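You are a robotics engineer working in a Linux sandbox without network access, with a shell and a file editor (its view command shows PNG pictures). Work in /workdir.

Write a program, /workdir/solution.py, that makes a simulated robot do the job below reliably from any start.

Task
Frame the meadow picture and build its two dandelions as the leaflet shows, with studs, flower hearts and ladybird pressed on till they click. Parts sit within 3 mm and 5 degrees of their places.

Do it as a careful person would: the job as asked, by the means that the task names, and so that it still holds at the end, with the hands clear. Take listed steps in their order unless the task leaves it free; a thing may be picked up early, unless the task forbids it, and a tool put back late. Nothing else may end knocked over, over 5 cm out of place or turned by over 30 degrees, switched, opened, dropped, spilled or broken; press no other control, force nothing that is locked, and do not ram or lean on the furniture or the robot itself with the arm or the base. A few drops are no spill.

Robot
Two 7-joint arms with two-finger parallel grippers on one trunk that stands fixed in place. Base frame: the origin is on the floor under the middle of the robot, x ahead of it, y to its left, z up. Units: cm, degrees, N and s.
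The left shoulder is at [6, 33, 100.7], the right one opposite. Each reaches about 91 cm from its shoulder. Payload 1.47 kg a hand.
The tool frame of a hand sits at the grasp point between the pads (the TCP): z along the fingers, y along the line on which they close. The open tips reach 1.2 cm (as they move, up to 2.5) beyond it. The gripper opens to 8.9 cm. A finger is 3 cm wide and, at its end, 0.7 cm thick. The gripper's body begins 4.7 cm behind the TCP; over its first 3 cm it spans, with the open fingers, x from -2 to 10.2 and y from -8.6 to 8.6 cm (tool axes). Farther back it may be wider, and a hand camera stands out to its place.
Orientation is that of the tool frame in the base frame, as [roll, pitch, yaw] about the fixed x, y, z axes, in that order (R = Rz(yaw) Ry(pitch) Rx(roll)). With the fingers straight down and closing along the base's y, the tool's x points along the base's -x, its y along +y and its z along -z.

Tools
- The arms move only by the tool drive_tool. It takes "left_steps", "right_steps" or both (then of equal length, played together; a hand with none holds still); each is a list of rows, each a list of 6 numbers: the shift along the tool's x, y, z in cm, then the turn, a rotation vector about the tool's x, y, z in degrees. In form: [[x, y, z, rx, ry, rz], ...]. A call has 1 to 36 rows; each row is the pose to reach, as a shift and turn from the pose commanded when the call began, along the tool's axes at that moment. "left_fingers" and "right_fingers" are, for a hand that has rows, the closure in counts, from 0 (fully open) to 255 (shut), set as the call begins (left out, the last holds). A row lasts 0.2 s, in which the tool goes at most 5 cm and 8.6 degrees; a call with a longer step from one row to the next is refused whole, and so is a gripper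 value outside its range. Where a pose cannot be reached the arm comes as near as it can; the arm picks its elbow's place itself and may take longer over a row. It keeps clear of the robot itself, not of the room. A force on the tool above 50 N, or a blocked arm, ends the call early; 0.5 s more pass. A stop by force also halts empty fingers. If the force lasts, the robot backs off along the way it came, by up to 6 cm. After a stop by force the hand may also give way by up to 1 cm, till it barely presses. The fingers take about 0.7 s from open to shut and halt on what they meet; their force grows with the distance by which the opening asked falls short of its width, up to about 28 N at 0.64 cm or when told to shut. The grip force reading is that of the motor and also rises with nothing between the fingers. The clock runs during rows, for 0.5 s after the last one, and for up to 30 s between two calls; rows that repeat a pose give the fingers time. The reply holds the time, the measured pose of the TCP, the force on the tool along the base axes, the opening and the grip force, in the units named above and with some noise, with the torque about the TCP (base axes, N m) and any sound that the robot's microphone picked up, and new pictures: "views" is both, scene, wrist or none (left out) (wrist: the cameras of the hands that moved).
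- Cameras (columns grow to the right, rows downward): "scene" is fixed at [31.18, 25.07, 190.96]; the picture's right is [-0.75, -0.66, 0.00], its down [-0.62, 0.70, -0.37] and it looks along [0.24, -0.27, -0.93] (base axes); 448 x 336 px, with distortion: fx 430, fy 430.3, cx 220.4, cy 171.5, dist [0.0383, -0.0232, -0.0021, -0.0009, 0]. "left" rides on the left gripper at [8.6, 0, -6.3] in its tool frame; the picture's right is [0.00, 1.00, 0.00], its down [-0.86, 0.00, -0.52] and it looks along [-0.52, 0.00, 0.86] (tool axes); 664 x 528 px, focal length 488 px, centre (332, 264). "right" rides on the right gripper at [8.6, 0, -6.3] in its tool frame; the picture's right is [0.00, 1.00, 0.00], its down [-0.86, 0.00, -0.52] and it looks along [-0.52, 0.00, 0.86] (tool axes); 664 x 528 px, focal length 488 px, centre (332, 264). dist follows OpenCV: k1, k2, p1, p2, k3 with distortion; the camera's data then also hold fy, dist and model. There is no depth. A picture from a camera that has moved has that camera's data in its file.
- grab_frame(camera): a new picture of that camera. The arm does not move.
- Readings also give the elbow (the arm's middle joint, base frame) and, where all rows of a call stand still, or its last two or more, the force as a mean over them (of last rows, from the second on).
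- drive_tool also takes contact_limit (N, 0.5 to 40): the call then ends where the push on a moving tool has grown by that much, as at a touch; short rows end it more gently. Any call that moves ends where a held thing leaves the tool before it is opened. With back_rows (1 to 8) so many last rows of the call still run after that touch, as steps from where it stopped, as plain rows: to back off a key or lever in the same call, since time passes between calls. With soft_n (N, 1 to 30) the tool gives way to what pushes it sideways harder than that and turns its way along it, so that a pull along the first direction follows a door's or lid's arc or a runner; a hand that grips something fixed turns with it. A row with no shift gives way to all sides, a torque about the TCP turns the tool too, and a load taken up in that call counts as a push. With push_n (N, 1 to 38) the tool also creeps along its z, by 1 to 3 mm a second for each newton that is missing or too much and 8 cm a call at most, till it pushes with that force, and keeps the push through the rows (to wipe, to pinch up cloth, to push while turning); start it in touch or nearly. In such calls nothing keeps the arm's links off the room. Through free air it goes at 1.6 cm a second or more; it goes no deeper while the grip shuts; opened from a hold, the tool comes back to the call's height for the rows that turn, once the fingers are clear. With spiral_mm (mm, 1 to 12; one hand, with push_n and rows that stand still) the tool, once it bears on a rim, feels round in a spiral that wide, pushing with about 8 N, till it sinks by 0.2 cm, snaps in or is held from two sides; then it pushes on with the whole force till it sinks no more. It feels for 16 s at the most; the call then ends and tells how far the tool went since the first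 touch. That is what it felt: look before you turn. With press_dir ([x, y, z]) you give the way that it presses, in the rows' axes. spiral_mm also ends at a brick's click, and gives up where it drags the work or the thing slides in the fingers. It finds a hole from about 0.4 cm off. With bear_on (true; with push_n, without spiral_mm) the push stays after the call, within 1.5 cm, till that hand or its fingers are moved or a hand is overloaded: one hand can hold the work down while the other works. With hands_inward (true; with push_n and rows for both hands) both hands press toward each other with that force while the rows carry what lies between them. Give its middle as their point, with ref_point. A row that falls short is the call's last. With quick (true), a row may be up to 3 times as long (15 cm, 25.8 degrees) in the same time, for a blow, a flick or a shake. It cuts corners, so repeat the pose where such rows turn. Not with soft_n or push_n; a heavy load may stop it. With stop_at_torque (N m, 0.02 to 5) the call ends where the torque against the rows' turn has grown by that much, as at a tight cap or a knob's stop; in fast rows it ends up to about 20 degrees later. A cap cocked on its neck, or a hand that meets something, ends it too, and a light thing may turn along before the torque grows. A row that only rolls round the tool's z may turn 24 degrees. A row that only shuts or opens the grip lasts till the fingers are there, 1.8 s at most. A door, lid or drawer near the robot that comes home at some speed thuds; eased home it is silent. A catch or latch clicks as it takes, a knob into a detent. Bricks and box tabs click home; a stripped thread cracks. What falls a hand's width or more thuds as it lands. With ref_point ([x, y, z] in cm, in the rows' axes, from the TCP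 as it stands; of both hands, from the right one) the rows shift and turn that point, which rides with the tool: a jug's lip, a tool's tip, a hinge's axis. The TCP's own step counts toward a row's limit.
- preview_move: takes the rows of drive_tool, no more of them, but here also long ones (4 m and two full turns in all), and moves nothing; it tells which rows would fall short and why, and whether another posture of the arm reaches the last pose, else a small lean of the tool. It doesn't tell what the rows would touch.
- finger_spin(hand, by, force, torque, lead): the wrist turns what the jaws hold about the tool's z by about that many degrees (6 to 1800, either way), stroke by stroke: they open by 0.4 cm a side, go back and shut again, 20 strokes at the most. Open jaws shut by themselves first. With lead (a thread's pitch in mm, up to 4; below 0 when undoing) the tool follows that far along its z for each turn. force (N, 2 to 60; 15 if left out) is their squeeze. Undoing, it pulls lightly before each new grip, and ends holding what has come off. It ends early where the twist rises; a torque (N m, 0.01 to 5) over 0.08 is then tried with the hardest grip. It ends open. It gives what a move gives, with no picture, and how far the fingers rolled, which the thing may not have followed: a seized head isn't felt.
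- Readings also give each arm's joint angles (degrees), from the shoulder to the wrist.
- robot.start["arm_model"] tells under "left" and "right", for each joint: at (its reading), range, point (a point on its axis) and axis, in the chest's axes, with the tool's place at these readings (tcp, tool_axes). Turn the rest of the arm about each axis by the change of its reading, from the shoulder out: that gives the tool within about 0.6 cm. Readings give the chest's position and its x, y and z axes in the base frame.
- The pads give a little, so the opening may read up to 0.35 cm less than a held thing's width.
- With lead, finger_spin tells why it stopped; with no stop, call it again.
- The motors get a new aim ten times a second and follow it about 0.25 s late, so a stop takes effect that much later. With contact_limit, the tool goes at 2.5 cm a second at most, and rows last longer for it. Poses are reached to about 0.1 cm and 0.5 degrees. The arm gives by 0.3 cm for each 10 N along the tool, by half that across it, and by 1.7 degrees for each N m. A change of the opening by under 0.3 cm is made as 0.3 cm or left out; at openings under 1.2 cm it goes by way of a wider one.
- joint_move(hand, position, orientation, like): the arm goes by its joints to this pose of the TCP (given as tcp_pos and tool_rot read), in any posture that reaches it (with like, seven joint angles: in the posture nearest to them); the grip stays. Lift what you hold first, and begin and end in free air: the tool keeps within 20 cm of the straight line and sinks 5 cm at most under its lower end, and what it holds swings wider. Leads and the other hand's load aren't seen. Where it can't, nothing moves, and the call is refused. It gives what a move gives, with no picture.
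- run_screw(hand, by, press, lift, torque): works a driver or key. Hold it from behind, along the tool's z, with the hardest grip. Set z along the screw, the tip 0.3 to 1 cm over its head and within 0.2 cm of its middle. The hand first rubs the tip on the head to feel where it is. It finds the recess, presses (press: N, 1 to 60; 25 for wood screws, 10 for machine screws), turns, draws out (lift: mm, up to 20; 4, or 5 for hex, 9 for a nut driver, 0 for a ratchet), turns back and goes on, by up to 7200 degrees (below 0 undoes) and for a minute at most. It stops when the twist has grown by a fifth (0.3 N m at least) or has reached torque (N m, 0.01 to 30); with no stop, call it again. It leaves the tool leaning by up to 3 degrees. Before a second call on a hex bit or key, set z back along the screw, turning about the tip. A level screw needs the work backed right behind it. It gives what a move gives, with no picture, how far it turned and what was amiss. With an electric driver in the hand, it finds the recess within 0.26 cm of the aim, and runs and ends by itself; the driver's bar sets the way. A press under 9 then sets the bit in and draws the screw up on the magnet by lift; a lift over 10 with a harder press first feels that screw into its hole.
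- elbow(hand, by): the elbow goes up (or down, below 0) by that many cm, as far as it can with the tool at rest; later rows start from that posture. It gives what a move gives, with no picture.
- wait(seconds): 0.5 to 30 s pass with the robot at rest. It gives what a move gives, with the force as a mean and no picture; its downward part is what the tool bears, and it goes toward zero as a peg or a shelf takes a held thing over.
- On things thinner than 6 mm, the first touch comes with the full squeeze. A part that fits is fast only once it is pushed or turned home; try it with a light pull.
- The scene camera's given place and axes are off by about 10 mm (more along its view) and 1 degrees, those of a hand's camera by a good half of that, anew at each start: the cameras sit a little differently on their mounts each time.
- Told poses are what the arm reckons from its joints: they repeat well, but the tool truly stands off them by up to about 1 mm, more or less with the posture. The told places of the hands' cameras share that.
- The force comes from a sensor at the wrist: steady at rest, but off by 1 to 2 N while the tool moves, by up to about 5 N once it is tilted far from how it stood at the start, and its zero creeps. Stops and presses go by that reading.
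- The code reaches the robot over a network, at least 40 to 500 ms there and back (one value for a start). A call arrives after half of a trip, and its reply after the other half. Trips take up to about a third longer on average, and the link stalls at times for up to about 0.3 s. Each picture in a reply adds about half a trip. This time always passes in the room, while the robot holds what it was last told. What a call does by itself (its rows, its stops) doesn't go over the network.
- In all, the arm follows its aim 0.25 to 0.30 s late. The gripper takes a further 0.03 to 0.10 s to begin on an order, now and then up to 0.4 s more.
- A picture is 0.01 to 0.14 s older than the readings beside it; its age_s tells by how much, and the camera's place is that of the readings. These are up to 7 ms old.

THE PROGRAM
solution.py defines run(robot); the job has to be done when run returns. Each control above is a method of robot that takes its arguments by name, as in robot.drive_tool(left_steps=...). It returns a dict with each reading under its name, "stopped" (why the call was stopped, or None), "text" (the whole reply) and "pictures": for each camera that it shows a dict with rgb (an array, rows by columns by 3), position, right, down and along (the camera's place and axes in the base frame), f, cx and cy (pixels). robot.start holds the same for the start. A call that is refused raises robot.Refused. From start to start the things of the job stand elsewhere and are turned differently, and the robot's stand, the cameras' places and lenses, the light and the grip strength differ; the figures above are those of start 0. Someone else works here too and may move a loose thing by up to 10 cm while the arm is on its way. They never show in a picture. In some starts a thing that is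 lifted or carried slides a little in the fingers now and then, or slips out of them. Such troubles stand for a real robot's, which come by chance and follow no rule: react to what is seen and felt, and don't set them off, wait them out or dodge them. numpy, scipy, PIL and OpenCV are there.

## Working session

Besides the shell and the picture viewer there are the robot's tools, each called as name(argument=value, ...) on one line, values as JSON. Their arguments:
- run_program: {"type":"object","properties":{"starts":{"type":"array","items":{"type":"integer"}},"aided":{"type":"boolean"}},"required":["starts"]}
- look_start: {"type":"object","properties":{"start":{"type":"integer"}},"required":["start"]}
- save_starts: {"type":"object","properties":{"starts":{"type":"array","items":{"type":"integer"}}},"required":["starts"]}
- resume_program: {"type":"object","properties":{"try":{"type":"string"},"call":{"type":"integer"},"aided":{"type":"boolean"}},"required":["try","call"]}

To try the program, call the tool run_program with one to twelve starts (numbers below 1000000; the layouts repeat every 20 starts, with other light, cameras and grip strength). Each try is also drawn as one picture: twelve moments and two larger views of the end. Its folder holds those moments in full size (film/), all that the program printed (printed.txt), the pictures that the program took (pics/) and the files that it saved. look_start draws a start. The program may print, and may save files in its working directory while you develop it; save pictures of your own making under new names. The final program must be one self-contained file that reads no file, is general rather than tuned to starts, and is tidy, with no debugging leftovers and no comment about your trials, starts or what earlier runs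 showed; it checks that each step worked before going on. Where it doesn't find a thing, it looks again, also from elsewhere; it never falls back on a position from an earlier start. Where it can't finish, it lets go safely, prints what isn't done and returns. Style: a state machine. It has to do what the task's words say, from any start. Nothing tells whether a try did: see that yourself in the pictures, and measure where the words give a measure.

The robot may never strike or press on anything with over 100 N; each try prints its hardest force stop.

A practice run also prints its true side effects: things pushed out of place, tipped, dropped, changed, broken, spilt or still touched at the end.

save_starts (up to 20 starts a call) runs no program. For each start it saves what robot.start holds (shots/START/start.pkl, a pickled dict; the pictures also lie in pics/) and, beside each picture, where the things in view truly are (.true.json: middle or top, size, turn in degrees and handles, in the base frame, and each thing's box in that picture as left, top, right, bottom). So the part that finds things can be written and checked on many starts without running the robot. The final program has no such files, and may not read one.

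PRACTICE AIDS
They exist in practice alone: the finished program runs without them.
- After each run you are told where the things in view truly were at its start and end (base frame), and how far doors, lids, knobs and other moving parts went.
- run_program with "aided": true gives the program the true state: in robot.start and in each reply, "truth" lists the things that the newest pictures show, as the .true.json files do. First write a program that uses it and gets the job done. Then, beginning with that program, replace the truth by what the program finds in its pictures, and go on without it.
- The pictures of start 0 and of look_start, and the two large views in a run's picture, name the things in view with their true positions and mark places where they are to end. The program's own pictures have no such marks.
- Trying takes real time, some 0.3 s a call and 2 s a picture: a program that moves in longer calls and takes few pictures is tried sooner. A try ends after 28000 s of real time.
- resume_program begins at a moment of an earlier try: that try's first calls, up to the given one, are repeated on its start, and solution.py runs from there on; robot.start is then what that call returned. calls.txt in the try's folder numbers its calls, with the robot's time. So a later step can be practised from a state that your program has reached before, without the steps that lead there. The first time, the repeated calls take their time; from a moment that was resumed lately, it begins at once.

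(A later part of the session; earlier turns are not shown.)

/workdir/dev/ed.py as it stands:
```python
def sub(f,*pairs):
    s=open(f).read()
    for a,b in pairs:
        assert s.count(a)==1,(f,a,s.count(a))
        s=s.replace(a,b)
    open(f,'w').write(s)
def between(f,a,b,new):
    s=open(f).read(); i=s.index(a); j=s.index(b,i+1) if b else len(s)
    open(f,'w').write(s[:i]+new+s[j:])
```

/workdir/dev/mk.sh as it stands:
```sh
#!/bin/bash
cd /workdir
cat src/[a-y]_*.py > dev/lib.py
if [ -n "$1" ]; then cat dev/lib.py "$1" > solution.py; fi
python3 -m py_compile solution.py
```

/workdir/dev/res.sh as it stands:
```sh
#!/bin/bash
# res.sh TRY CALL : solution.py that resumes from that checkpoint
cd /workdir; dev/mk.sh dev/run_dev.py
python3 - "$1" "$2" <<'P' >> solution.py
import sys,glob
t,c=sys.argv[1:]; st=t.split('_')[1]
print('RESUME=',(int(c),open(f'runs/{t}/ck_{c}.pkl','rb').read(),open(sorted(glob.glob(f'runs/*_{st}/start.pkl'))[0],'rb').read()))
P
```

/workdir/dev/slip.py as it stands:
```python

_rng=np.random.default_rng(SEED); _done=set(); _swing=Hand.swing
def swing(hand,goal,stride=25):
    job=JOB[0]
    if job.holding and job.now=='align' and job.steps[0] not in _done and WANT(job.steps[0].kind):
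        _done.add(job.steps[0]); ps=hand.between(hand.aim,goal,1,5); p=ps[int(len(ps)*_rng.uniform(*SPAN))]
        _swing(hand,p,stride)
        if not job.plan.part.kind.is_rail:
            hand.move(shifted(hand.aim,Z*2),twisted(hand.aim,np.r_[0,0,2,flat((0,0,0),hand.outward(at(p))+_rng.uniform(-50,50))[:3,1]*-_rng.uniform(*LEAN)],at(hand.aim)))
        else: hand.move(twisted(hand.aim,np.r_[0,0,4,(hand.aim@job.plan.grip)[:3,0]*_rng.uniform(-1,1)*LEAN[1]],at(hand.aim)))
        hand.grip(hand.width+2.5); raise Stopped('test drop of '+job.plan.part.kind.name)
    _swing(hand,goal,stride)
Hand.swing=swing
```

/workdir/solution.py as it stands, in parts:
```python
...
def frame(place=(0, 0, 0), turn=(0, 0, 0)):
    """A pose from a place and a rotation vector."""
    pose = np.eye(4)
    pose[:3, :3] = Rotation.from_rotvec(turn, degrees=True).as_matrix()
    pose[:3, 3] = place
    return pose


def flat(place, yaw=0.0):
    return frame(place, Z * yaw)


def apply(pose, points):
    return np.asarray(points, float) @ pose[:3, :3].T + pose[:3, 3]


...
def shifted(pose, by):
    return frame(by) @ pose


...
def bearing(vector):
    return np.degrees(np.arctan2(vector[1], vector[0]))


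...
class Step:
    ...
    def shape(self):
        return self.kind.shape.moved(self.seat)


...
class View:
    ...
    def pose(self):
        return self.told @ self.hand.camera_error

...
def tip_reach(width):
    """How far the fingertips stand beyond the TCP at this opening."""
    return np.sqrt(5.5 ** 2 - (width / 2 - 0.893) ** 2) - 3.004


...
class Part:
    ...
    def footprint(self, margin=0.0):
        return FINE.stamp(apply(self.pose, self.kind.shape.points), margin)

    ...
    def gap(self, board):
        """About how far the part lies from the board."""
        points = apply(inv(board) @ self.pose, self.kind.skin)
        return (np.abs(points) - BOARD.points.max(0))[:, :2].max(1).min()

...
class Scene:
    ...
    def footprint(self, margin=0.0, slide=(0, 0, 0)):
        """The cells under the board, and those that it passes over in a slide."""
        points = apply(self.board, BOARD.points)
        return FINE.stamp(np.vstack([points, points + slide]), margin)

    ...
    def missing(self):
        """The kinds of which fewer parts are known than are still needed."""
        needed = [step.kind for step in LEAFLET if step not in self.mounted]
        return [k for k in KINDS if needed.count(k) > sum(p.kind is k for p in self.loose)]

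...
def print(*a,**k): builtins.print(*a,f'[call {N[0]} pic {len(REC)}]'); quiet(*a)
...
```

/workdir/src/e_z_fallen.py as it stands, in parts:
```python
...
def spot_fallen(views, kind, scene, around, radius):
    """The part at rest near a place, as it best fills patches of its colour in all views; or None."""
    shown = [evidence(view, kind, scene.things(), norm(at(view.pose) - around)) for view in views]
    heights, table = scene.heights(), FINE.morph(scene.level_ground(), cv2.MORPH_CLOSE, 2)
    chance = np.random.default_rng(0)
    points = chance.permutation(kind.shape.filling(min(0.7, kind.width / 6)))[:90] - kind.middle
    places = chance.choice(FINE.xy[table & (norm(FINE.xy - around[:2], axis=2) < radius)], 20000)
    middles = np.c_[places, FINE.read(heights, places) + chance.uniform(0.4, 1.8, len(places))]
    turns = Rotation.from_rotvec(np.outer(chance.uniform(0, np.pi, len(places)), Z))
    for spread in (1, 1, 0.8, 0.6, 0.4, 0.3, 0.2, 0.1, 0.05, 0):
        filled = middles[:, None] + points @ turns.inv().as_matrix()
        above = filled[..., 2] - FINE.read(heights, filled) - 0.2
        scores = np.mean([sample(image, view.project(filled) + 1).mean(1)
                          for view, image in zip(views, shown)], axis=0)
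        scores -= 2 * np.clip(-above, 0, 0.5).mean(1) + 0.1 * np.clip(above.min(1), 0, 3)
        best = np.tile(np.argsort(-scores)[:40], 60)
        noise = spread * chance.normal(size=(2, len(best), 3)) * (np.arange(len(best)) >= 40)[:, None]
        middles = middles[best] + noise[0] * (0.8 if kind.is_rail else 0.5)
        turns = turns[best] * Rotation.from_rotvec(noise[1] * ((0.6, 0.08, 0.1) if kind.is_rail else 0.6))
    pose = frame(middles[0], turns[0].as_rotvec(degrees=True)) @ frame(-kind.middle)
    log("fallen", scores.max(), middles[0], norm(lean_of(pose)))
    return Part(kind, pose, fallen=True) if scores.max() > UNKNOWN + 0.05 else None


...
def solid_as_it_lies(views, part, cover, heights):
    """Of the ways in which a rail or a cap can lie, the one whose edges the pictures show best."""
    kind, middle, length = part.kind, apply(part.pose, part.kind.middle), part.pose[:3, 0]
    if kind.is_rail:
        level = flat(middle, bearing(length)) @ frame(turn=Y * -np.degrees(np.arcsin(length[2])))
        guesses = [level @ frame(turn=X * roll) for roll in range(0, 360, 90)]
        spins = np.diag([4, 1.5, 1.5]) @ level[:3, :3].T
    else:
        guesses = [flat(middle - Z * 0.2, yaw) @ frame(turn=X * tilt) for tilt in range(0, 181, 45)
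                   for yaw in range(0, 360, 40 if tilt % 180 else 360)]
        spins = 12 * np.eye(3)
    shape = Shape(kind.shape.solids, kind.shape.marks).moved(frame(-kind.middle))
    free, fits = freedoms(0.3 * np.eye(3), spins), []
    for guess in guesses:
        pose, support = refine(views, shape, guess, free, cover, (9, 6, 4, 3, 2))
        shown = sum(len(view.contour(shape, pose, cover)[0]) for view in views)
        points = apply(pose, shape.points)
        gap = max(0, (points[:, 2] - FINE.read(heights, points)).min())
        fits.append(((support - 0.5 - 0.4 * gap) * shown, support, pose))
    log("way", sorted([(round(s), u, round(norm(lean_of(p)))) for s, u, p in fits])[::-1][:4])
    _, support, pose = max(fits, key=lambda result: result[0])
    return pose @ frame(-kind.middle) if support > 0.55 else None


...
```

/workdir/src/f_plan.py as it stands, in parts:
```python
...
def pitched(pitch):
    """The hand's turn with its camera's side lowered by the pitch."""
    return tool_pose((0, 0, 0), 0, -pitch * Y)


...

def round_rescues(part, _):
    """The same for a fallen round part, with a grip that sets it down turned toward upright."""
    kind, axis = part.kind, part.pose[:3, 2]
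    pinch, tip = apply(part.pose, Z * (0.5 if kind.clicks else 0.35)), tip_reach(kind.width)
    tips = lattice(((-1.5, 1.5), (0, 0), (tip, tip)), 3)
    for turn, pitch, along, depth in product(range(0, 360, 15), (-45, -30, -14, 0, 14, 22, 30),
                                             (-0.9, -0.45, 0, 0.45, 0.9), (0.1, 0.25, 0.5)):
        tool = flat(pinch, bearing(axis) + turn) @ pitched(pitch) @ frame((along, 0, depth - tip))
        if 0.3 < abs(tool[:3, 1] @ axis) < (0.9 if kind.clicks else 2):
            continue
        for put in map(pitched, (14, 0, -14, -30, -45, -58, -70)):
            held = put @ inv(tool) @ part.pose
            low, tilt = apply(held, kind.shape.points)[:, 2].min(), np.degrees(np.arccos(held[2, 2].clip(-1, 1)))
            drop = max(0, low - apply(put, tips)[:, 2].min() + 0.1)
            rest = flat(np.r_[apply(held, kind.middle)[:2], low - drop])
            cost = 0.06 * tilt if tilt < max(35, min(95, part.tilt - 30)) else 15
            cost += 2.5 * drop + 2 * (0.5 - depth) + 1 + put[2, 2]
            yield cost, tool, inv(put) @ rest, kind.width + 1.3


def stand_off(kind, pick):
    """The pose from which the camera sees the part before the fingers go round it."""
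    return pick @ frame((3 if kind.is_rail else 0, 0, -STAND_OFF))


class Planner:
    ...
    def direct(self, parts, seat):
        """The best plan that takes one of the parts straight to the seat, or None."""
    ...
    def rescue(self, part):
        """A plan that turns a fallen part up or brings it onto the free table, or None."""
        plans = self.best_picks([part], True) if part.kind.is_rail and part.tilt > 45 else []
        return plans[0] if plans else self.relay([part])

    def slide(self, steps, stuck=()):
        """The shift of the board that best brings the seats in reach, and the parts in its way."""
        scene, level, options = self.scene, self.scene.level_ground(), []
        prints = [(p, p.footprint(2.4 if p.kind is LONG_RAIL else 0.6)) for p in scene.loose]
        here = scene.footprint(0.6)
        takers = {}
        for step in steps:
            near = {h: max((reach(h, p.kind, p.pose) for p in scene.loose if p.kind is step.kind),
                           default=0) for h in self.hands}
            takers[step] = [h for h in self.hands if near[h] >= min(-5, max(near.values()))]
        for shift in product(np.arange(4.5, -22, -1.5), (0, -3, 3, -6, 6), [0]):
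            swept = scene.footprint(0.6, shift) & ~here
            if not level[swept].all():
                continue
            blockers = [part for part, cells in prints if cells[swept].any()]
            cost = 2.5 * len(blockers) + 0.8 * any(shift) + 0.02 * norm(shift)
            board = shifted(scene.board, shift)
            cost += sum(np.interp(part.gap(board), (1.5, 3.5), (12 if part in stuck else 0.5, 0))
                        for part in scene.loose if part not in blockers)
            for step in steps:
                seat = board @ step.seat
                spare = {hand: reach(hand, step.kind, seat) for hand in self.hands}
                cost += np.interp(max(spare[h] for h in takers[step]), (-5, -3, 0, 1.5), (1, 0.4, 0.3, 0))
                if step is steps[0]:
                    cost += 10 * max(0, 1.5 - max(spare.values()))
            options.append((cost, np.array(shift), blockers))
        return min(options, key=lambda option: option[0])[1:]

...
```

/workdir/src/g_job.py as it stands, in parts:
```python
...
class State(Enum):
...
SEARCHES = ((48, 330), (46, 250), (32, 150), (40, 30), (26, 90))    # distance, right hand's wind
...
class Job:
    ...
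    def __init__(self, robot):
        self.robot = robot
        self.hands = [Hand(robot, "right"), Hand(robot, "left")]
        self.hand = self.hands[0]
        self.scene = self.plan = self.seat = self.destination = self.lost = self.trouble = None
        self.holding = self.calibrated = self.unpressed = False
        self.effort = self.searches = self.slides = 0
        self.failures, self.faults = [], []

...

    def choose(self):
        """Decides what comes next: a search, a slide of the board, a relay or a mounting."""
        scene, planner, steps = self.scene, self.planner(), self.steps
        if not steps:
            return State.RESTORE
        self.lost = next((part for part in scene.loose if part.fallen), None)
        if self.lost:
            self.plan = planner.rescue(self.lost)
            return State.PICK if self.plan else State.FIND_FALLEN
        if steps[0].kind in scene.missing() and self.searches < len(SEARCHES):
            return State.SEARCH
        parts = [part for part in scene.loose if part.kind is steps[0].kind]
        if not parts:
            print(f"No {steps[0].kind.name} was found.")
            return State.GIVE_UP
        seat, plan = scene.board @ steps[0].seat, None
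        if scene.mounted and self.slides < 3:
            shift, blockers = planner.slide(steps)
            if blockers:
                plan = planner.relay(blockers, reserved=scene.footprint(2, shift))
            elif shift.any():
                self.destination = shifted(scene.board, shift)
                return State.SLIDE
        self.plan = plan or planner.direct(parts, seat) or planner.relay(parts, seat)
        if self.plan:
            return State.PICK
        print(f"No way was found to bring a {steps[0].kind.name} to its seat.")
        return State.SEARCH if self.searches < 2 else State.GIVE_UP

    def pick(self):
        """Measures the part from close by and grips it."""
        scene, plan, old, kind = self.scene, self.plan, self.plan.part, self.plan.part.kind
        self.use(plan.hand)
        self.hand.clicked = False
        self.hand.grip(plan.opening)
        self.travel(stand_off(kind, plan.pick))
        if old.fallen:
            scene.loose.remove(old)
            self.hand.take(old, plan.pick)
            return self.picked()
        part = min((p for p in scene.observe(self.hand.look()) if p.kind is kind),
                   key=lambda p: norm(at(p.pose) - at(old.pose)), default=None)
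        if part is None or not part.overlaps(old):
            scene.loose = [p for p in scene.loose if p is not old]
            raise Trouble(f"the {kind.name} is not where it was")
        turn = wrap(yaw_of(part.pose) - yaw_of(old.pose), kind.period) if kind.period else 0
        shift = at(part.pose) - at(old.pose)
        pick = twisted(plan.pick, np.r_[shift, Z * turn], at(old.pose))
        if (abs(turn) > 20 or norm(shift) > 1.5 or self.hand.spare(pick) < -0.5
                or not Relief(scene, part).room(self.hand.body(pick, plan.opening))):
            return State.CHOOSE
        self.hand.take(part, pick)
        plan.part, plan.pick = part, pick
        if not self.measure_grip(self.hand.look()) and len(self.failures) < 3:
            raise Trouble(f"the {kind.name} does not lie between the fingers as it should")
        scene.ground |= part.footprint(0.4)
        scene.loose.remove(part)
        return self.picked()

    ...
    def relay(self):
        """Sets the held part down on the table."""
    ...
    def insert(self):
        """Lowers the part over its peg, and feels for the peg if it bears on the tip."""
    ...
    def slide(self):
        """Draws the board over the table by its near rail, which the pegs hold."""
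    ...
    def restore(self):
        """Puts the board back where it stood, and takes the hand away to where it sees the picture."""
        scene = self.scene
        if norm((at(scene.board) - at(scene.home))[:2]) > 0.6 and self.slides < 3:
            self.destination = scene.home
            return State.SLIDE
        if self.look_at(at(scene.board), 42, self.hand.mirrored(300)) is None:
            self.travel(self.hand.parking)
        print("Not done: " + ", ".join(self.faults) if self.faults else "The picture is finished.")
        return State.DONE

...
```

View /workdir/runs/031_start14/film.png

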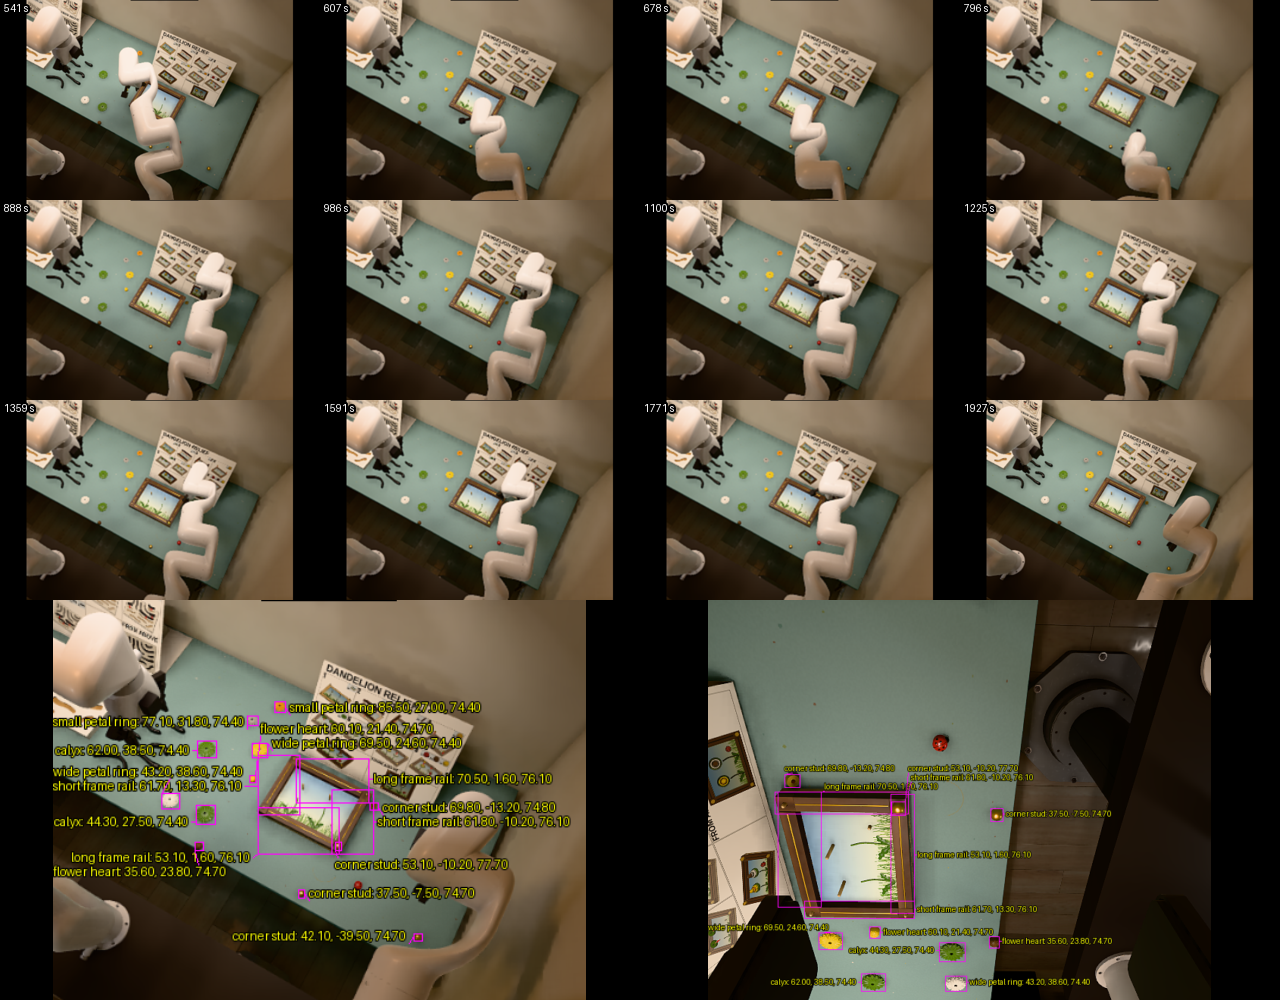

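```bash
cd /workdir && cat > /tmp/e1.py <<'E'
import sys; sys.path.insert(0,'dev')
from ed import *
between('src/f_plan.py','def round_rescues','def stand_off','''def round_rescues(part, _):
    """The same for a fallen round part, which is set down as near to upright as may be."""
    kind, axis, tip = part.kind, part.pose[:3, 2], tip_reach(part.kind.width)
    pinch = apply(part.pose, Z * (0.5 if kind.clicks else 0.35))
    for turn, pitch, along, depth in product(range(0, 360, 15), (-45, -30, -14, 0, 14, 22, 30),
                                             (-0.9, -0.45, 0, 0.45, 0.9), (0.1, 0.25, 0.5)):
        tool = flat(pinch, bearing(axis) + turn) @ pitched(pitch) @ frame((along, 0, depth - tip))
        askew = 0.3 < abs(tool[:3, 1] @ axis) < (0.9 if kind.clicks else 2)
        for put in map(pitched, [pitch] if askew else (14, 0, -14, -30, -45, -58, -70)):
            held = put @ inv(tool) @ part.pose
            tilt = np.degrees(np.arccos(held[2, 2].clip(-1, 1)))
            low = apply(held, kind.shape.points)[:, 2].min()
            rest = min(low, apply(put, [(-1.5, 0, tip), (1.5, 0, tip)])[:, 2].min() - 0.1)
            cost = 0.06 * tilt if tilt < max(35, min(95, part.tilt - 30)) else 15
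            cost += 20 * askew + 2.5 * (low - rest) + 2 * (0.5 - depth) + 1 + put[2, 2]
            grip = inv(put) @ flat(np.r_[apply(held, kind.middle)[:2], rest])
            yield cost, tool, grip, kind.width + 1.3


''')
between('src/g_job.py','    def choose(self):','    def pick(self):','''    def choose(self):
        """Decides what comes next: a rescue, a search, a slide of the board, a relay or a mounting."""
        scene, planner, steps = self.scene, self.planner(), self.steps
        if not steps:
            return State.RESTORE
        kind, seat = steps[0].kind, scene.board @ steps[0].seat
        self.lost = next((part for part in scene.loose if part.fallen), None)
        if self.lost:
            self.plan = planner.rescue(self.lost)
            return State.PICK if self.plan else self.way_out([self.lost], State.FIND_FALLEN)
        if kind in scene.missing() and self.searches < len(SEARCHES):
            return State.SEARCH
        parts = [part for part in scene.loose if part.kind is kind]
        if not parts:
            print(f"No {kind.name} was found.")
            return State.GIVE_UP
        shift, blockers = planner.slide(steps) if self.may_slide() else (np.zeros(3), [])
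        if shift.any() and not blockers:
            return self.slide_by(shift)
        self.plan = (planner.relay(blockers, reserved=scene.footprint(2, shift))
                     or planner.direct(parts, seat) or planner.relay(parts, seat))
        return State.PICK if self.plan else self.way_out(parts, State.SEARCH)

    def may_slide(self):
        return bool(self.scene.mounted) and self.slides < 3

    def slide_by(self, shift):
        self.destination = shifted(self.scene.board, shift)
        return State.SLIDE

    def way_out(self, parts, look_again):
        """For parts that no hand gets at: takes the board away from them, or looks again."""
        print(f"No way was found to take the {parts[0].kind.name}.")
        self.impasses += 1
        beside = [part for part in parts if -0.5 < part.gap(self.scene.board) < 3.5]
        if beside and self.may_slide():
            shift, blockers = self.planner().slide(self.steps, beside)
            if shift.any() and not blockers:
                return self.slide_by(shift)
        return look_again if self.impasses < 4 else State.GIVE_UP

''')
sub('src/g_job.py',
('self.effort = self.searches = self.slides = 0\n        self.failures, self','self.effort = self.searches = self.slides = self.impasses = 0\n        self.failures, self'),
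('self.effort = self.searches = self.slides = 0\n        self.failures = []','self.effort = self.searches = self.slides = self.impasses = 0\n        self.failures = []'),
('> 0.6 and self.slides < 3:','> 0.6 and self.may_slide():'))
sub('src/f_plan.py',('cost += sum(np.interp(part.gap(board), (1.5, 3.5), (12 if part in stuck else 0.5, 0))\n                        for part in scene.loose if part not in blockers)',
'cost += sum(np.interp(part.gap(board), (1.5, 3.5), (12 if part in stuck else 0.5, 0))\n                        for part in scene.loose if part not in blockers)\n            cost += 50 * bool(stuck and blockers)'))
E
python3 /tmp/e1.py && dev/res.sh 023_start14 177 && echo "SEED=1; WANT=lambda k:True; SPAN=(.2,.99); LEAN=(15,45)" >> solution.py && cat dev/slip.py >> solution.py && python3 -m py_compile solution.py
```

```text
(no output)
```

resume_program(try="023_start14", call=177, aided=true)

```text
start 14: the program ran to its end; ended at 1787 s after 517 calls; force stops 0; side effects: dd stud0 on the floor; picture: runs/032_start14/film.png
truly, at the start (base frame, cm): long frame rail middle [42.4, 3.6, 74.9], turned -92.0 degrees; short frame rail middle [61.5, -16.2, 74.9], turned -4.0 degrees; long frame rail middle [48.4, -0.7, 74.9], turned -89.0 degrees; short frame rail middle [60.4, -28.0, 74.9], turned 4.0 degrees; calyx middle [44.3, 27.5, 74.4], turned -14.0 degrees; wide petal ring middle [69.5, 24.6, 74.4], turned -120.0 degrees; small petal ring middle [85.5, 27.0, 74.4], turned -160.0 degrees; calyx middle [62.0, 38.5, 74.4], turned 49.0 degrees; wide petal ring middle [43.2, 38.6, 74.4], turned 132.0 degrees; small petal ring middle [77.1, 31.8, 74.4], turned 149.0 degrees; corner stud middle [37.5, -7.5, 74.7], turned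 -150.0 degrees; corner stud middle [39.7, -19.9, 74.7], turned 58.0 degrees; corner stud middle [42.1, -39.5, 74.7], turned 74.0 degrees; corner stud middle [41.2, -15.8, 74.7], turned 153.0 degrees; flower heart middle [60.1, 21.4, 74.7], turned 143.0 degrees; flower heart middle [35.6, 23.8, 74.7], turned 165.0 degrees
truly, at the end (base frame, cm): long frame rail middle [70.5, 1.6, 76.1], turned -90.0 degrees; short frame rail middle [61.8, -10.2, 76.1], turned 0.0 degrees; long frame rail middle [53.1, 1.5, 76.1], turned -90.0 degrees; short frame rail middle [61.7, 13.3, 76.1], turned -180.0 degrees; calyx middle [44.3, 27.5, 74.4], turned -14.0 degrees; wide petal ring middle [69.7, 24.7, 74.4], turned -120.0 degrees; small petal ring middle [85.5, 27.0, 74.4], turned -160.0 degrees; calyx middle [62.0, 38.5, 74.4], turned 49.0 degrees; wide petal ring middle [43.2, 38.6, 74.4], turned 132.0 degrees; small petal ring middle [77.1, 31.8, 74.4], turned 149.0 degrees; corner stud middle [70.5, -10.1, 77.7], turned 93.0 degrees; corner stud middle [42.1, -39.5, 74.7], turned 74.0 degrees; corner stud middle [53.1, -10.2, 77.7], turned 125.0 degrees; flower heart middle [60.1, 21.4, 74.7], turned 143.0 degrees; flower heart middle [35.6, 23.8, 74.7], turned 165.0 degrees; ladybird button middle [46.8, -19.8, 74.8], turned -155.0 degrees
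call 517 pic 81]
PICK: the fingers hold 0.80 cm, not a stud [call 522 pic 81]
    LOST [69.97, 24.63, 76.27] stud [call 524 pic 81]
    FOUND [70.55, 24.72, 75.67] 43.34 True [('wide petal ring', [69.7, 24.7, 74.4], 0)] stud [call 536 pic 86]
PICK: the fingers hold 0.88 cm, not a stud [call 542 pic 86]
    LOST [70.87, 25.09, 75.16] stud [call 544 pic 86]
    FOUND [70.73, 24.71, 75.51] 135.98 True [('wide petal ring', [69.7, 24.7, 74.4], 0)] stud [call 556 pic 91]
PICK: the fingers hold 0.80 cm, not a stud [call 561 pic 91]
    LOST [70.75, 25.19, 76.02] stud [call 563 pic 91]
    FOUND [70.58, 24.54, 75.81] 138.57 True [('wide petal ring', [69.7, 24.7, 74.4], 0)] stud [call 575 pic 96]
PICK: the fingers hold 0.92 cm, not a stud [call 580 pic 96]
    LOST [70.29, 24.9, 76.34] stud [call 582 pic 96]
    FOUND [70.6, 24.65, 75.4] 40.56 True [('wide petal ring', [69.7, 24.7, 74.4], 0)] stud [call 594 pic 101]
PICK: the fingers hold 0.97 cm, not a stud [call 599 pic 101]
    LOST [70.99, 24.4, 74.87] stud [call 601 pic 101]
    FOUND [70.5, 24.66, 75.75] 40.85 True [('wide petal ring', [69.7, 24.7, 74.4], 0)] stud [call 613 pic 106]
PICK: the fingers hold 0.88 cm, not a stud [call 618 pic 106]
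    LOST [70.53, 25.12, 75.21] stud [call 620 pic 106]
    FOUND [70.43, 24.41, 75.63] 133.99 True [('wide petal ring', [69.7, 24.7, 74.4], 0)] stud [call 632 pic 111]
PICK: the fingers hold 0.97 cm, not a stud [call 637 pic 111]
    LOST [70.39, 24.92, 76.11] stud [call 639 pic 111]
    FOUND [70.53, 24.62, 75.61] 174.49 True [('wide petal ring', [69.7, 24.7, 74.4], 0)] stud [call 651 pic 116]
PICK: the fingers hold 0.92 cm, not a stud [call 656 pic 116]
    LOST [70.46, 24.64, 76.31] stud [call 658 pic 116]
    FOUND [70.61, 24.65, 75.43] 90.94 True [('wide petal ring', [69.7, 24.7, 74.4], 0)] stud [call 670 pic 121]
PICK: the fingers hold 0.84 cm, not a stud [call 675 pic 121]
    LOST [71.3, 24.77, 75.44] stud [call 677 pic 121]
    FOUND [70.41, 24.46, 75.66] 134.89 True [('wide petal ring', [69.7, 24.7, 74.4], 0)] stud [call 689 pic 126]
Not done: stud (near left corner), stud (far left corner), calyx (left flower), calyx (right flower), yellow wide ring (left flower), white wide ring (right flower), orange small ring (left flower), grey small ring (right flower), yellow heart (left flower), brown heart (right flower), ladybird (meadow) [call 694 pic 126]
VERDICT FAIL unfinished [call 694 pic 126]
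END calls 694 pics 126 t 1786.8 real 605 MB 422 [call 694 pic 126]
```

```bash
cd /workdir && grep -v '^    \(board\|pegs\)' runs/032_start14/log.txt | cut -c1-220 | sed -n 38,125p
```

```text
ALIGN: test drop of stud
RECOVER | call 266 pic 19 t 738 
FIND_FALLEN | call 268 pic 19 t 741 
    LOST [70.32, -11.31, 83.17]
    fallen 0.71 [61.99, -15.82, 75.0] 115.23
    fallen 0.73 [61.76, -15.85, 75.01] 31.99
    way [[108.0, 0.77, 133.0], [104.0, 0.76, 134.0], [79.0, 0.76, 36.0], [77.0, 0.69, 144.0]]
    FOUND [61.96, -15.84, 74.94] 132.65 True
PICK stud [ 61.4 -15.9] right wind 166 lean 14 cost 4.6 spot [ 60. -27.] | call 280 pic 24 t 768 real 109
    width 1.92
RELAY | call 286 pic 24 t 786 
FIND_FALLEN | call 295 pic 24 t 807 
    LOST [60.01, -27.01, 74.02]
    fallen 0.76 [59.74, -25.98, 74.86] 119.74
    fallen 0.79 [59.82, -26.06, 74.77] 4.5
    way [[150.0, 0.99, 1.0], [128.0, 0.81, 178.0], [42.0, 0.61, 135.0], [40.0, 0.6, 131.0]]
    FOUND [59.78, -26.01, 74.72] 0.0 False
PICK stud [ 59.8 -26. ] right wind 203 lean 0 cost 2.7 spot None | call 310 pic 29 t 838 real 141
    width 1.88
    grip 0.96 [0.03, -0.01, 0.04] [0.0, -0.05, -0.0]
    grip 0.98 [0.01, -0.0, 0.01] [0.0, -0.07, -0.0]
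    touch [0.06, 0.05, 0.21]
    grip 0.99 [0.0, 0.01, 0.01] [-0.0, 0.3, 0.0]
    insert [0.21] 0.85 False
    check stud (far right corner) 0.99 0.05 0.42
    press 20.0 True [0.14, 0.08, 0.04]
PICK stud [37.5 -7.5] right wind 186 lean 0 cost 3.4 spot None | call 331 pic 34 t 888 real 164
    width 1.83
    grip 0.94 [0.02, -0.01, 0.03] [-0.0, -0.08, 0.0]
    # 346 drive_tool None [('heard', 'thud')]
ALIGN: test drop of stud
RECOVER | call 346 pic 36 t 919 
    # 347 drive_tool None [('heard', 'thud')]
FIND_FALLEN | call 348 pic 36 t 922 
    LOST [51.7, 10.92, 83.2]
    fallen 0.31 [69.09, 2.59, 78.08] 40.23
    fallen 0.34 [70.24, 0.89, 78.03] 82.82
    way [[28.0, 0.59, 39.0], [26.0, 0.59, 90.0], [26.0, 0.56, 137.0], [24.0, 0.56, 138.0]]
    FOUND [70.19, 0.89, 77.89] 38.77 True
PICK stud [69.8  0.6] left wind 256 lean 14 cost 1.8 spot [ 70. -19.] | call 360 pic 41 t 950 real 200
    width 0.97
PICK: the fingers hold 0.97 cm, not a stud
RECOVER | call 372 pic 41 t 982 
FIND_FALLEN | call 374 pic 41 t 985 
    LOST [69.83, 0.64, 77.34]
    fallen 0.33 [70.51, -4.3, 78.1] 67.74
    fallen 0.32 [70.26, -5.47, 77.73] 1.39
    way [[-8.0, 0.47, 37.0], [-10.0, 0.47, 86.0], [-10.0, 0.45, 4.0], [-11.0, 0.46, 41.0]]
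    fallen 0.31 [67.48, 22.53, 75.89] 42.62
    fallen 0.31 [68.65, 24.14, 76.03] 55.11
    way [[63.0, 0.67, 127.0], [62.0, 0.67, 173.0], [39.0, 0.62, 90.0], [36.0, 0.6, 94.0]]
    FOUND [68.64, 24.19, 75.88] 127.13 True
PICK stud [68.5 23.7] left wind 259 lean 14 cost 4.0 spot [62. 29.] | call 402 pic 51 t 1051 real 248
    width 0.88
PICK: the fingers hold 0.88 cm, not a stud
RECOVER | call 407 pic 51 t 1066 
FIND_FALLEN | call 409 pic 51 t 1070 
    LOST [68.46, 23.66, 76.31]
    fallen 0.31 [70.3, 24.63, 76.12] 61.65
    fallen 0.31 [70.28, 24.6, 75.83] 15.93
    way [[45.0, 0.65, 85.0], [33.0, 0.58, 177.0], [28.0, 0.57, 131.0], [25.0, 0.58, 38.0]]
    FOUND [70.3, 24.62, 75.64] 85.22 True
PICK stud [69.6 24.7] left wind 178 lean 0 cost 1.9 spot [70. 33.] | call 421 pic 56 t 1098 real 273
    width 0.97
PICK: the fingers hold 0.97 cm, not a stud
RECOVER | call 426 pic 56 t 1116 
FIND_FALLEN | call 428 pic 56 t 1119 
    LOST [69.61, 24.73, 75.58]
    fallen 0.31 [70.49, 24.83, 76.02] 58.82
    fallen 0.31 [70.34, 24.7, 75.86] 17.51
    way [[49.0, 0.63, 132.0], [48.0, 0.65, 91.0], [47.0, 0.62, 131.0], [31.0, 0.58, 129.0]]
    FOUND [70.34, 24.66, 75.59] 131.78 True
PICK stud [69.8 24.8] left wind 177 lean 0 cost 5.1 spot [70. 33.] | call 440 pic 61 t 1146 real 296
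    width 0.92
PICK: the fingers hold 0.92 cm, not a stud
RECOVER | call 445 pic 61 t 1163 
FIND_FALLEN | call 447 pic 61 t 1167 
    LOST [69.82, 24.75, 76.06]
    fallen 0.31 [70.39, 24.75, 76.09] 64.15
    fallen 0.31 [70.2, 24.27, 75.91] 21.76
    way [[39.0, 0.6, 125.0], [34.0, 0.59, 137.0], [32.0, 0.61, 52.0], [29.0, 0.6, 39.0]]
    FOUND [70.17, 24.31, 75.74] 125.29 True
PICK stud [70.  23.8] left wind 256 lean 14 cost 5.1 spot [70. 33.] | call 459 pic 66 t 1193 real 319
    width 0.97
PICK: the fingers hold 0.97 cm, not a stud
RECOVER | call 464 pic 66 t 1213 
FIND_FALLEN | call 466 pic 66 t 1216 
    LOST [69.97, 23.77, 76.14]
```

```bash
cd /workdir && grep -l "left the tool\|no longer held" runs/*/log.txt runs/*/printed.txt | sed 's|/[a-z]*.txt||' | sort -u | tr '\n' ' '; echo; for f in $(ls runs/*/log.txt); do grep -H -B2 -A3 "left the tool\|no longer held" $f | grep -v "^--" | cut -c1-190 | sed 's|runs/||; s|/log.txt||'; done | grep -v "width\|grip " | head -120
```

```text
runs/018_start0 runs/023_start0 runs/023_start9 runs/025_start15 runs/025_start16 runs/025_start17 runs/025_start19 runs/030_start14 runs/032_start14 
023_start0-    board 0.94 [-0.05, -0.01, -0.01] -0.04 bare 0.94 [-0.0, -0.0, 0.0] -0.0
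023_start0-    pegs 1.0 [0.0, 0.01, 0.0]
023_start0:    # 79 drive_tool stopped in row 4 (left hand): the held thing left the tool; the commanded pose is now the measured one []
023_start0:INSERT: stopped in row 4 (left hand): the held thing left the tool; the commanded pose is now the measured one
023_start0-RECOVER | call 79 pic 23 t 225 
023_start0-FIND_LOST | call 81 pic 23 t 228 
023_start0-    LOST [58.08, -3.68, 83.32]
023_start0-SET_ASIDE | call 185 pic 47 t 571 
023_start0-RELAY | call 185 pic 47 t 571 
023_start0:    # 186 drive_tool stopped in row 3 (left hand): the held thing left the tool; the commanded pose is now the measured one []
023_start0:RELAY: stopped in row 3 (left hand): the held thing left the tool; the commanded pose is now the measured one
023_start0-RECOVER | call 186 pic 47 t 574 
023_start0-FIND_LOST | call 188 pic 47 t 577 
023_start0-    LOST [58.25, 7.21, 83.96]
023_start9-PICK short rail [ 59.5 -22.7] right wind 166 lean 6 cost 2.3 spot None | call 229 pic 61 t 675 real 816
023_start9:    # 237 joint_move stopped (right hand): the held thing left the tool; the commanded pose is now the measured one []
023_start9:ALIGN: stopped (right hand): the held thing left the tool; the commanded pose is now the measured one
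023_start9-RECOVER | call 237 pic 62 t 700 
023_start9-FIND_LOST | call 239 pic 62 t 703 
023_start9-    LOST [61.73, -22.54, 84.25]
023_start9-    insert [0.76, 0.67] 1.75 False
023_start9:    # 265 drive_tool stopped in row 2 (right hand): the held thing left the tool; the commanded pose is now the measured one [('the right tool went since the first to
023_start9:INSERT: the short rail is no longer held
023_start9-RECOVER | call 266 pic 70 t 767 
023_start9-FIND_LOST | call 268 pic 70 t 770 
023_start9-    LOST [56.0, -15.06, 83.36]
025_start15:    # 245 drive_tool stopped in row 4 (right hand): the held thing left the tool; the commanded pose is now the measured one []
025_start15:ALIGN: stopped in row 4 (right hand): the held thing left the tool; the commanded pose is now the measured one
025_start15-RECOVER | call 245 pic 60 t 579 
025_start15-FIND_LOST | call 247 pic 60 t 582 
025_start15-    LOST [53.99, -31.41, 80.81]
025_start16:    # 103 drive_tool stopped in row 4 (left hand): the held thing left the tool; the commanded pose is now the measured one []
025_start16:ALIGN: stopped in row 4 (left hand): the held thing left the tool; the commanded pose is now the measured one
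025_start16-RECOVER | call 103 pic 30 t 261 
025_start16-FIND_LOST | call 105 pic 30 t 264 
025_start16-    LOST [41.24, 5.32, 80.72]
025_start17:    # 80 drive_tool stopped in row 4 (left hand): the held thing left the tool; the commanded pose is now the measured one []
025_start17:ALIGN: stopped in row 4 (left hand): the held thing left the tool; the commanded pose is now the measured one
025_start17-RECOVER | call 80 pic 24 t 223 
025_start17-FIND_LOST | call 82 pic 24 t 226 
025_start17-    LOST [52.92, -6.79, 80.84]
025_start17:    # 166 drive_tool stopped in row 4 (right hand): the held thing left the tool; the commanded pose is now the measured one []
025_start17:ALIGN: stopped in row 4 (right hand): the held thing left the tool; the commanded pose is now the measured one
025_start17-RECOVER | call 166 pic 43 t 414 
025_start17-FIND_LOST | call 168 pic 43 t 417 
025_start17-    LOST [67.05, -32.69, 80.72]
025_start17:    # 501 joint_move stopped (right hand): the held thing left the tool; the commanded pose is now the measured one []
025_start17:ALIGN: stopped (right hand): the held thing left the tool; the commanded pose is now the measured one
025_start17-RECOVER | call 501 pic 116 t 1161 
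025_start17-FIND_LOST | call 503 pic 116 t 1164 
025_start17-    LOST [68.21, -23.97, 80.88]
025_start19:    # 76 drive_tool stopped in row 4 (left hand): the held thing left the tool; the commanded pose is now the measured one []
025_start19:ALIGN: stopped in row 4 (left hand): the held thing left the tool; the commanded pose is now the measured one
025_start19-RECOVER | call 76 pic 23 t 180 
025_start19-FIND_LOST | call 78 pic 23 t 183 
025_start19-    LOST [52.03, -9.83, 80.38]
030_start14:    # 187 drive_tool stopped in row 4 (right hand): the held thing left the tool; the commanded pose is now the measured one []
030_start14:ALIGN: stopped in row 4 (right hand): the held thing left the tool; the commanded pose is now the measured one
030_start14-RECOVER | call 187 pic 2 t 563 
030_start14-FIND_FALLEN | call 189 pic 2 t 566 
030_start14-    LOST [41.25, -15.75, 80.82]
030_start14-RELAY | call 288 pic 17 t 785 
030_start14:    # 289 drive_tool stopped in row 4 (left hand): the held thing left the tool; the commanded pose is now the measured one []
030_start14:RELAY: stopped in row 4 (left hand): the held thing left the tool; the commanded pose is now the measured one
030_start14-RECOVER | call 289 pic 17 t 787 
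030_start14-FIND_FALLEN | call 291 pic 17 t 790 
030_start14-    LOST [42.52, -12.21, 81.62]
032_start14-RELAY | call 210 pic 7 t 617 
032_start14:    # 215 joint_move stopped (right hand): the held thing left the tool; the commanded pose is now the measured one []
032_start14:RELAY: stopped (right hand): the held thing left the tool; the commanded pose is now the measured one
032_start14-RECOVER | call 215 pic 7 t 627 
032_start14-FIND_FALLEN | call 217 pic 7 t 630 
032_start14-    LOST [44.07, -12.98, 80.83]
```

```bash
cd /workdir && grep -h "fallen \|way \|FOUND\|ribs" runs/030_start14/log.txt runs/031_start14/log.txt | cut -c1-100 | awk '{k=$1" "$2} $1=="fallen"{print $2}' | sort -n | uniq -c | tr '\n' ';'; echo; cat dev/t32.py; cat dev/turn.py
```

```text
      2 0.62;     28 0.63;      8 0.64;      6 0.65;      1 0.66;      5 0.67;      8 0.68;     17 0.69;      4 0.7;      3 0.71;      2 0.72;      1 0.73;      1 0.75;      2 0.78;      6 0.79;      3 0.8;      1 0.83;
from ld import *
import lib
lib.log=lambda *a: a[0] in('way','ribs') and print('      ',np.round(np.array(a[1],float),2).tolist())
S_=[('027_start14',0,'stud',180),('027_start14',5,'yellow wide ring',90),('027_start14',10,'white wide ring',0),('027_start14',15,'orange small ring',0),('027_start14',20,'grey small ring',0),('027_start14',25,'yellow heart',180),
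('029_start15',3,'short rail',90),('029_start15',10,'long rail',90),('029_start15',18,'brown heart',90),('029_start15',25,'stud',180),('029_start15',32,'orange small ring',0)]
cache_={}
def get(run,i,n=5):
    if run not in cache_: cache_[run]=(recs(run),load(f'runs/{run}/rec.pkl')['ground'])
    R,g=cache_[run]; vs=[setup(r)[0] for r in R[i:i+n]]; S=setup(R[i])[1]; S.ground=g
    return vs,S
def aim(v,z=74):
    d=v.pose[:3,:3]@[0,-.06,1]; return at(v.pose)+d*(z-at(v.pose)[2])/d[2]
def tile(v,kind,pose,txt,half=None):
    im=draw(v,[(Shape(kind.shape.solids+kind.shape.ragged,kind.shape.marks),pose)],gamma=.8); c=np.rint(v.project(apply(pose,kind.middle))).astype(int); h=half or int(14*kind.length**.8+45)
    h=min(h,260); c=c.clip(h,v.size-h); im=cv2.resize(im[c[1]-h:c[1]+h,c[0]-h:c[0]+h],(260,260),interpolation=cv2.INTER_AREA)
    cv2.putText(im,txt,(3,14),0,.45,(0,255,255),1); return im
def sheet_(ims,n=6):
    while len(ims)%n: ims.append(ims[0]*0)
    cv2.imwrite('v/s1.png',np.vstack([np.hstack(ims[i:i+n]) for i in range(0,len(ims),n)])[...,::-1])
if __name__=='__main__':
    ims=[]
    for run,i,name,tilt in S_:
        vs,S=get(run,i); kind=K[name]; t=time.time()
        p,s=spot_fallen(vs[:2],kind,S,aim(vs[0]),30); p=p.pose; t1=time.time()-t
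        q,s2=spot_fallen(vs[2:],kind,S,apply(p,kind.middle),3); z=apply(q.pose,kind.middle)[2]
        s3=0; q=edges_turned_up(vs[2:],q,S.things(),S.heights()) if kind.shape.solids else ring_turned_up(vs[2:],q,S.things())
        print(name,tilt,'%.2f'%s,apply(p,kind.middle).round(1),'%.2f %.1f %.3f'%(s2,z,s3),apply(q,kind.middle).round(1),'tilt %.0f'%norm(lean_of(q)),'%.1fs %.1f'%(t1,time.time()-t))
        ims+=[tile(v,kind,q,name) for v in vs[2:]]
    sheet_(ims)

def survey(job,kind,place):
    hand=job.hand; hand.grip(FULL_OPENING); job.now='lost'; n=len(REC)
    for d,w in ((48,330),(46,200)): job.look_at(place,d,hand.mirrored(w))
    T=[t for _,tt in TRUTH[-2:] for t in things(tt) if kind.name.split()[-1] in t["name"]]
    t=min([t for t in T if norm(t['centre']-place)<8],key=lambda t:norm(t['centre']-place),default=dict(centre=place.round(1).tolist(),name='?',tilt=None,yaw=None)); place=np.array(t['centre'])
    for w in (60,180,300): job.look_at(place,19+kind.length,hand.mirrored(w))
    print('SAMPLE',kind.name,n,t['name'],t['centre'],'tilt',t['tilt'],'yaw',t['yaw'])
    return t
def _choose(job):
    sc=job.scene; rng=np.random.default_rng(0)
    for kind,roll in WANT:
        try:
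            part=min((p for p in sc.loose if p.kind is kind and not p.fallen),key=lambda p:norm(at(p.pose)-(50,0,74)))
            job.use(job.hands[int(at(part.pose)[1]>0)]); job.hand.grip(8.9); sc.observe(job.look_at(at(part.pose),kind.length+22,180))
            part=min((p for p in sc.loose if p.kind is kind and not p.fallen),key=lambda p:norm(at(p.pose)-at(part.pose))); true=part.pose
            part.pose=true@frame(kind.middle,X*roll)@frame(-kind.middle); part.fallen=True
            t0=time.time(); job.plan=p=job.planner().rescue(part)
            if not p: print('no plan',kind.name); continue
            print(kind.name,p.hand.name,'lean %.0f cost %.1f'%(norm(lean_of(p.pick@FINGERS_DOWN)),p.cost),p.spot is not None and (fmt(at(p.spot)),fmt(norm(lean_of(inv(p.grip)@FINGERS_DOWN)))),'%.1fs'%(time.time()-t0))
            job.now='pick'; st=Job.pick(job)
            if st is State.HAND_OVER:
                Job.hand_over(job); job.set_aside(); job.plan.part.fallen=True
            Job.relay(job)
            t=survey(job,kind,at(job.plan.spot))
            sc.loose.append(Part(kind,flat((*t['centre'][:2],sc.table),yaw_of(job.plan.part.pose)),fallen=True))
        except (Trouble,job.robot.Refused) as e: print('trouble',e); job.let_go()
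    return State.DONE
Job.choose=_choose
Hand.holds=lambda s,p:s.width>1
verdict=lambda *a:None
```

```bash
cd /workdir && cat > /tmp/e1.py <<'E'
import sys; sys.path.insert(0,'dev')
from ed import *
sub('src/e_z_fallen.py',('UNKNOWN + 0.05','UNKNOWN + 0.13'),('if support > 0.55 else None','if support > 0.68 else None'))
E
python3 /tmp/e1.py && dev/mk.sh dev/run_dev.py
```

```text
(no output)
```

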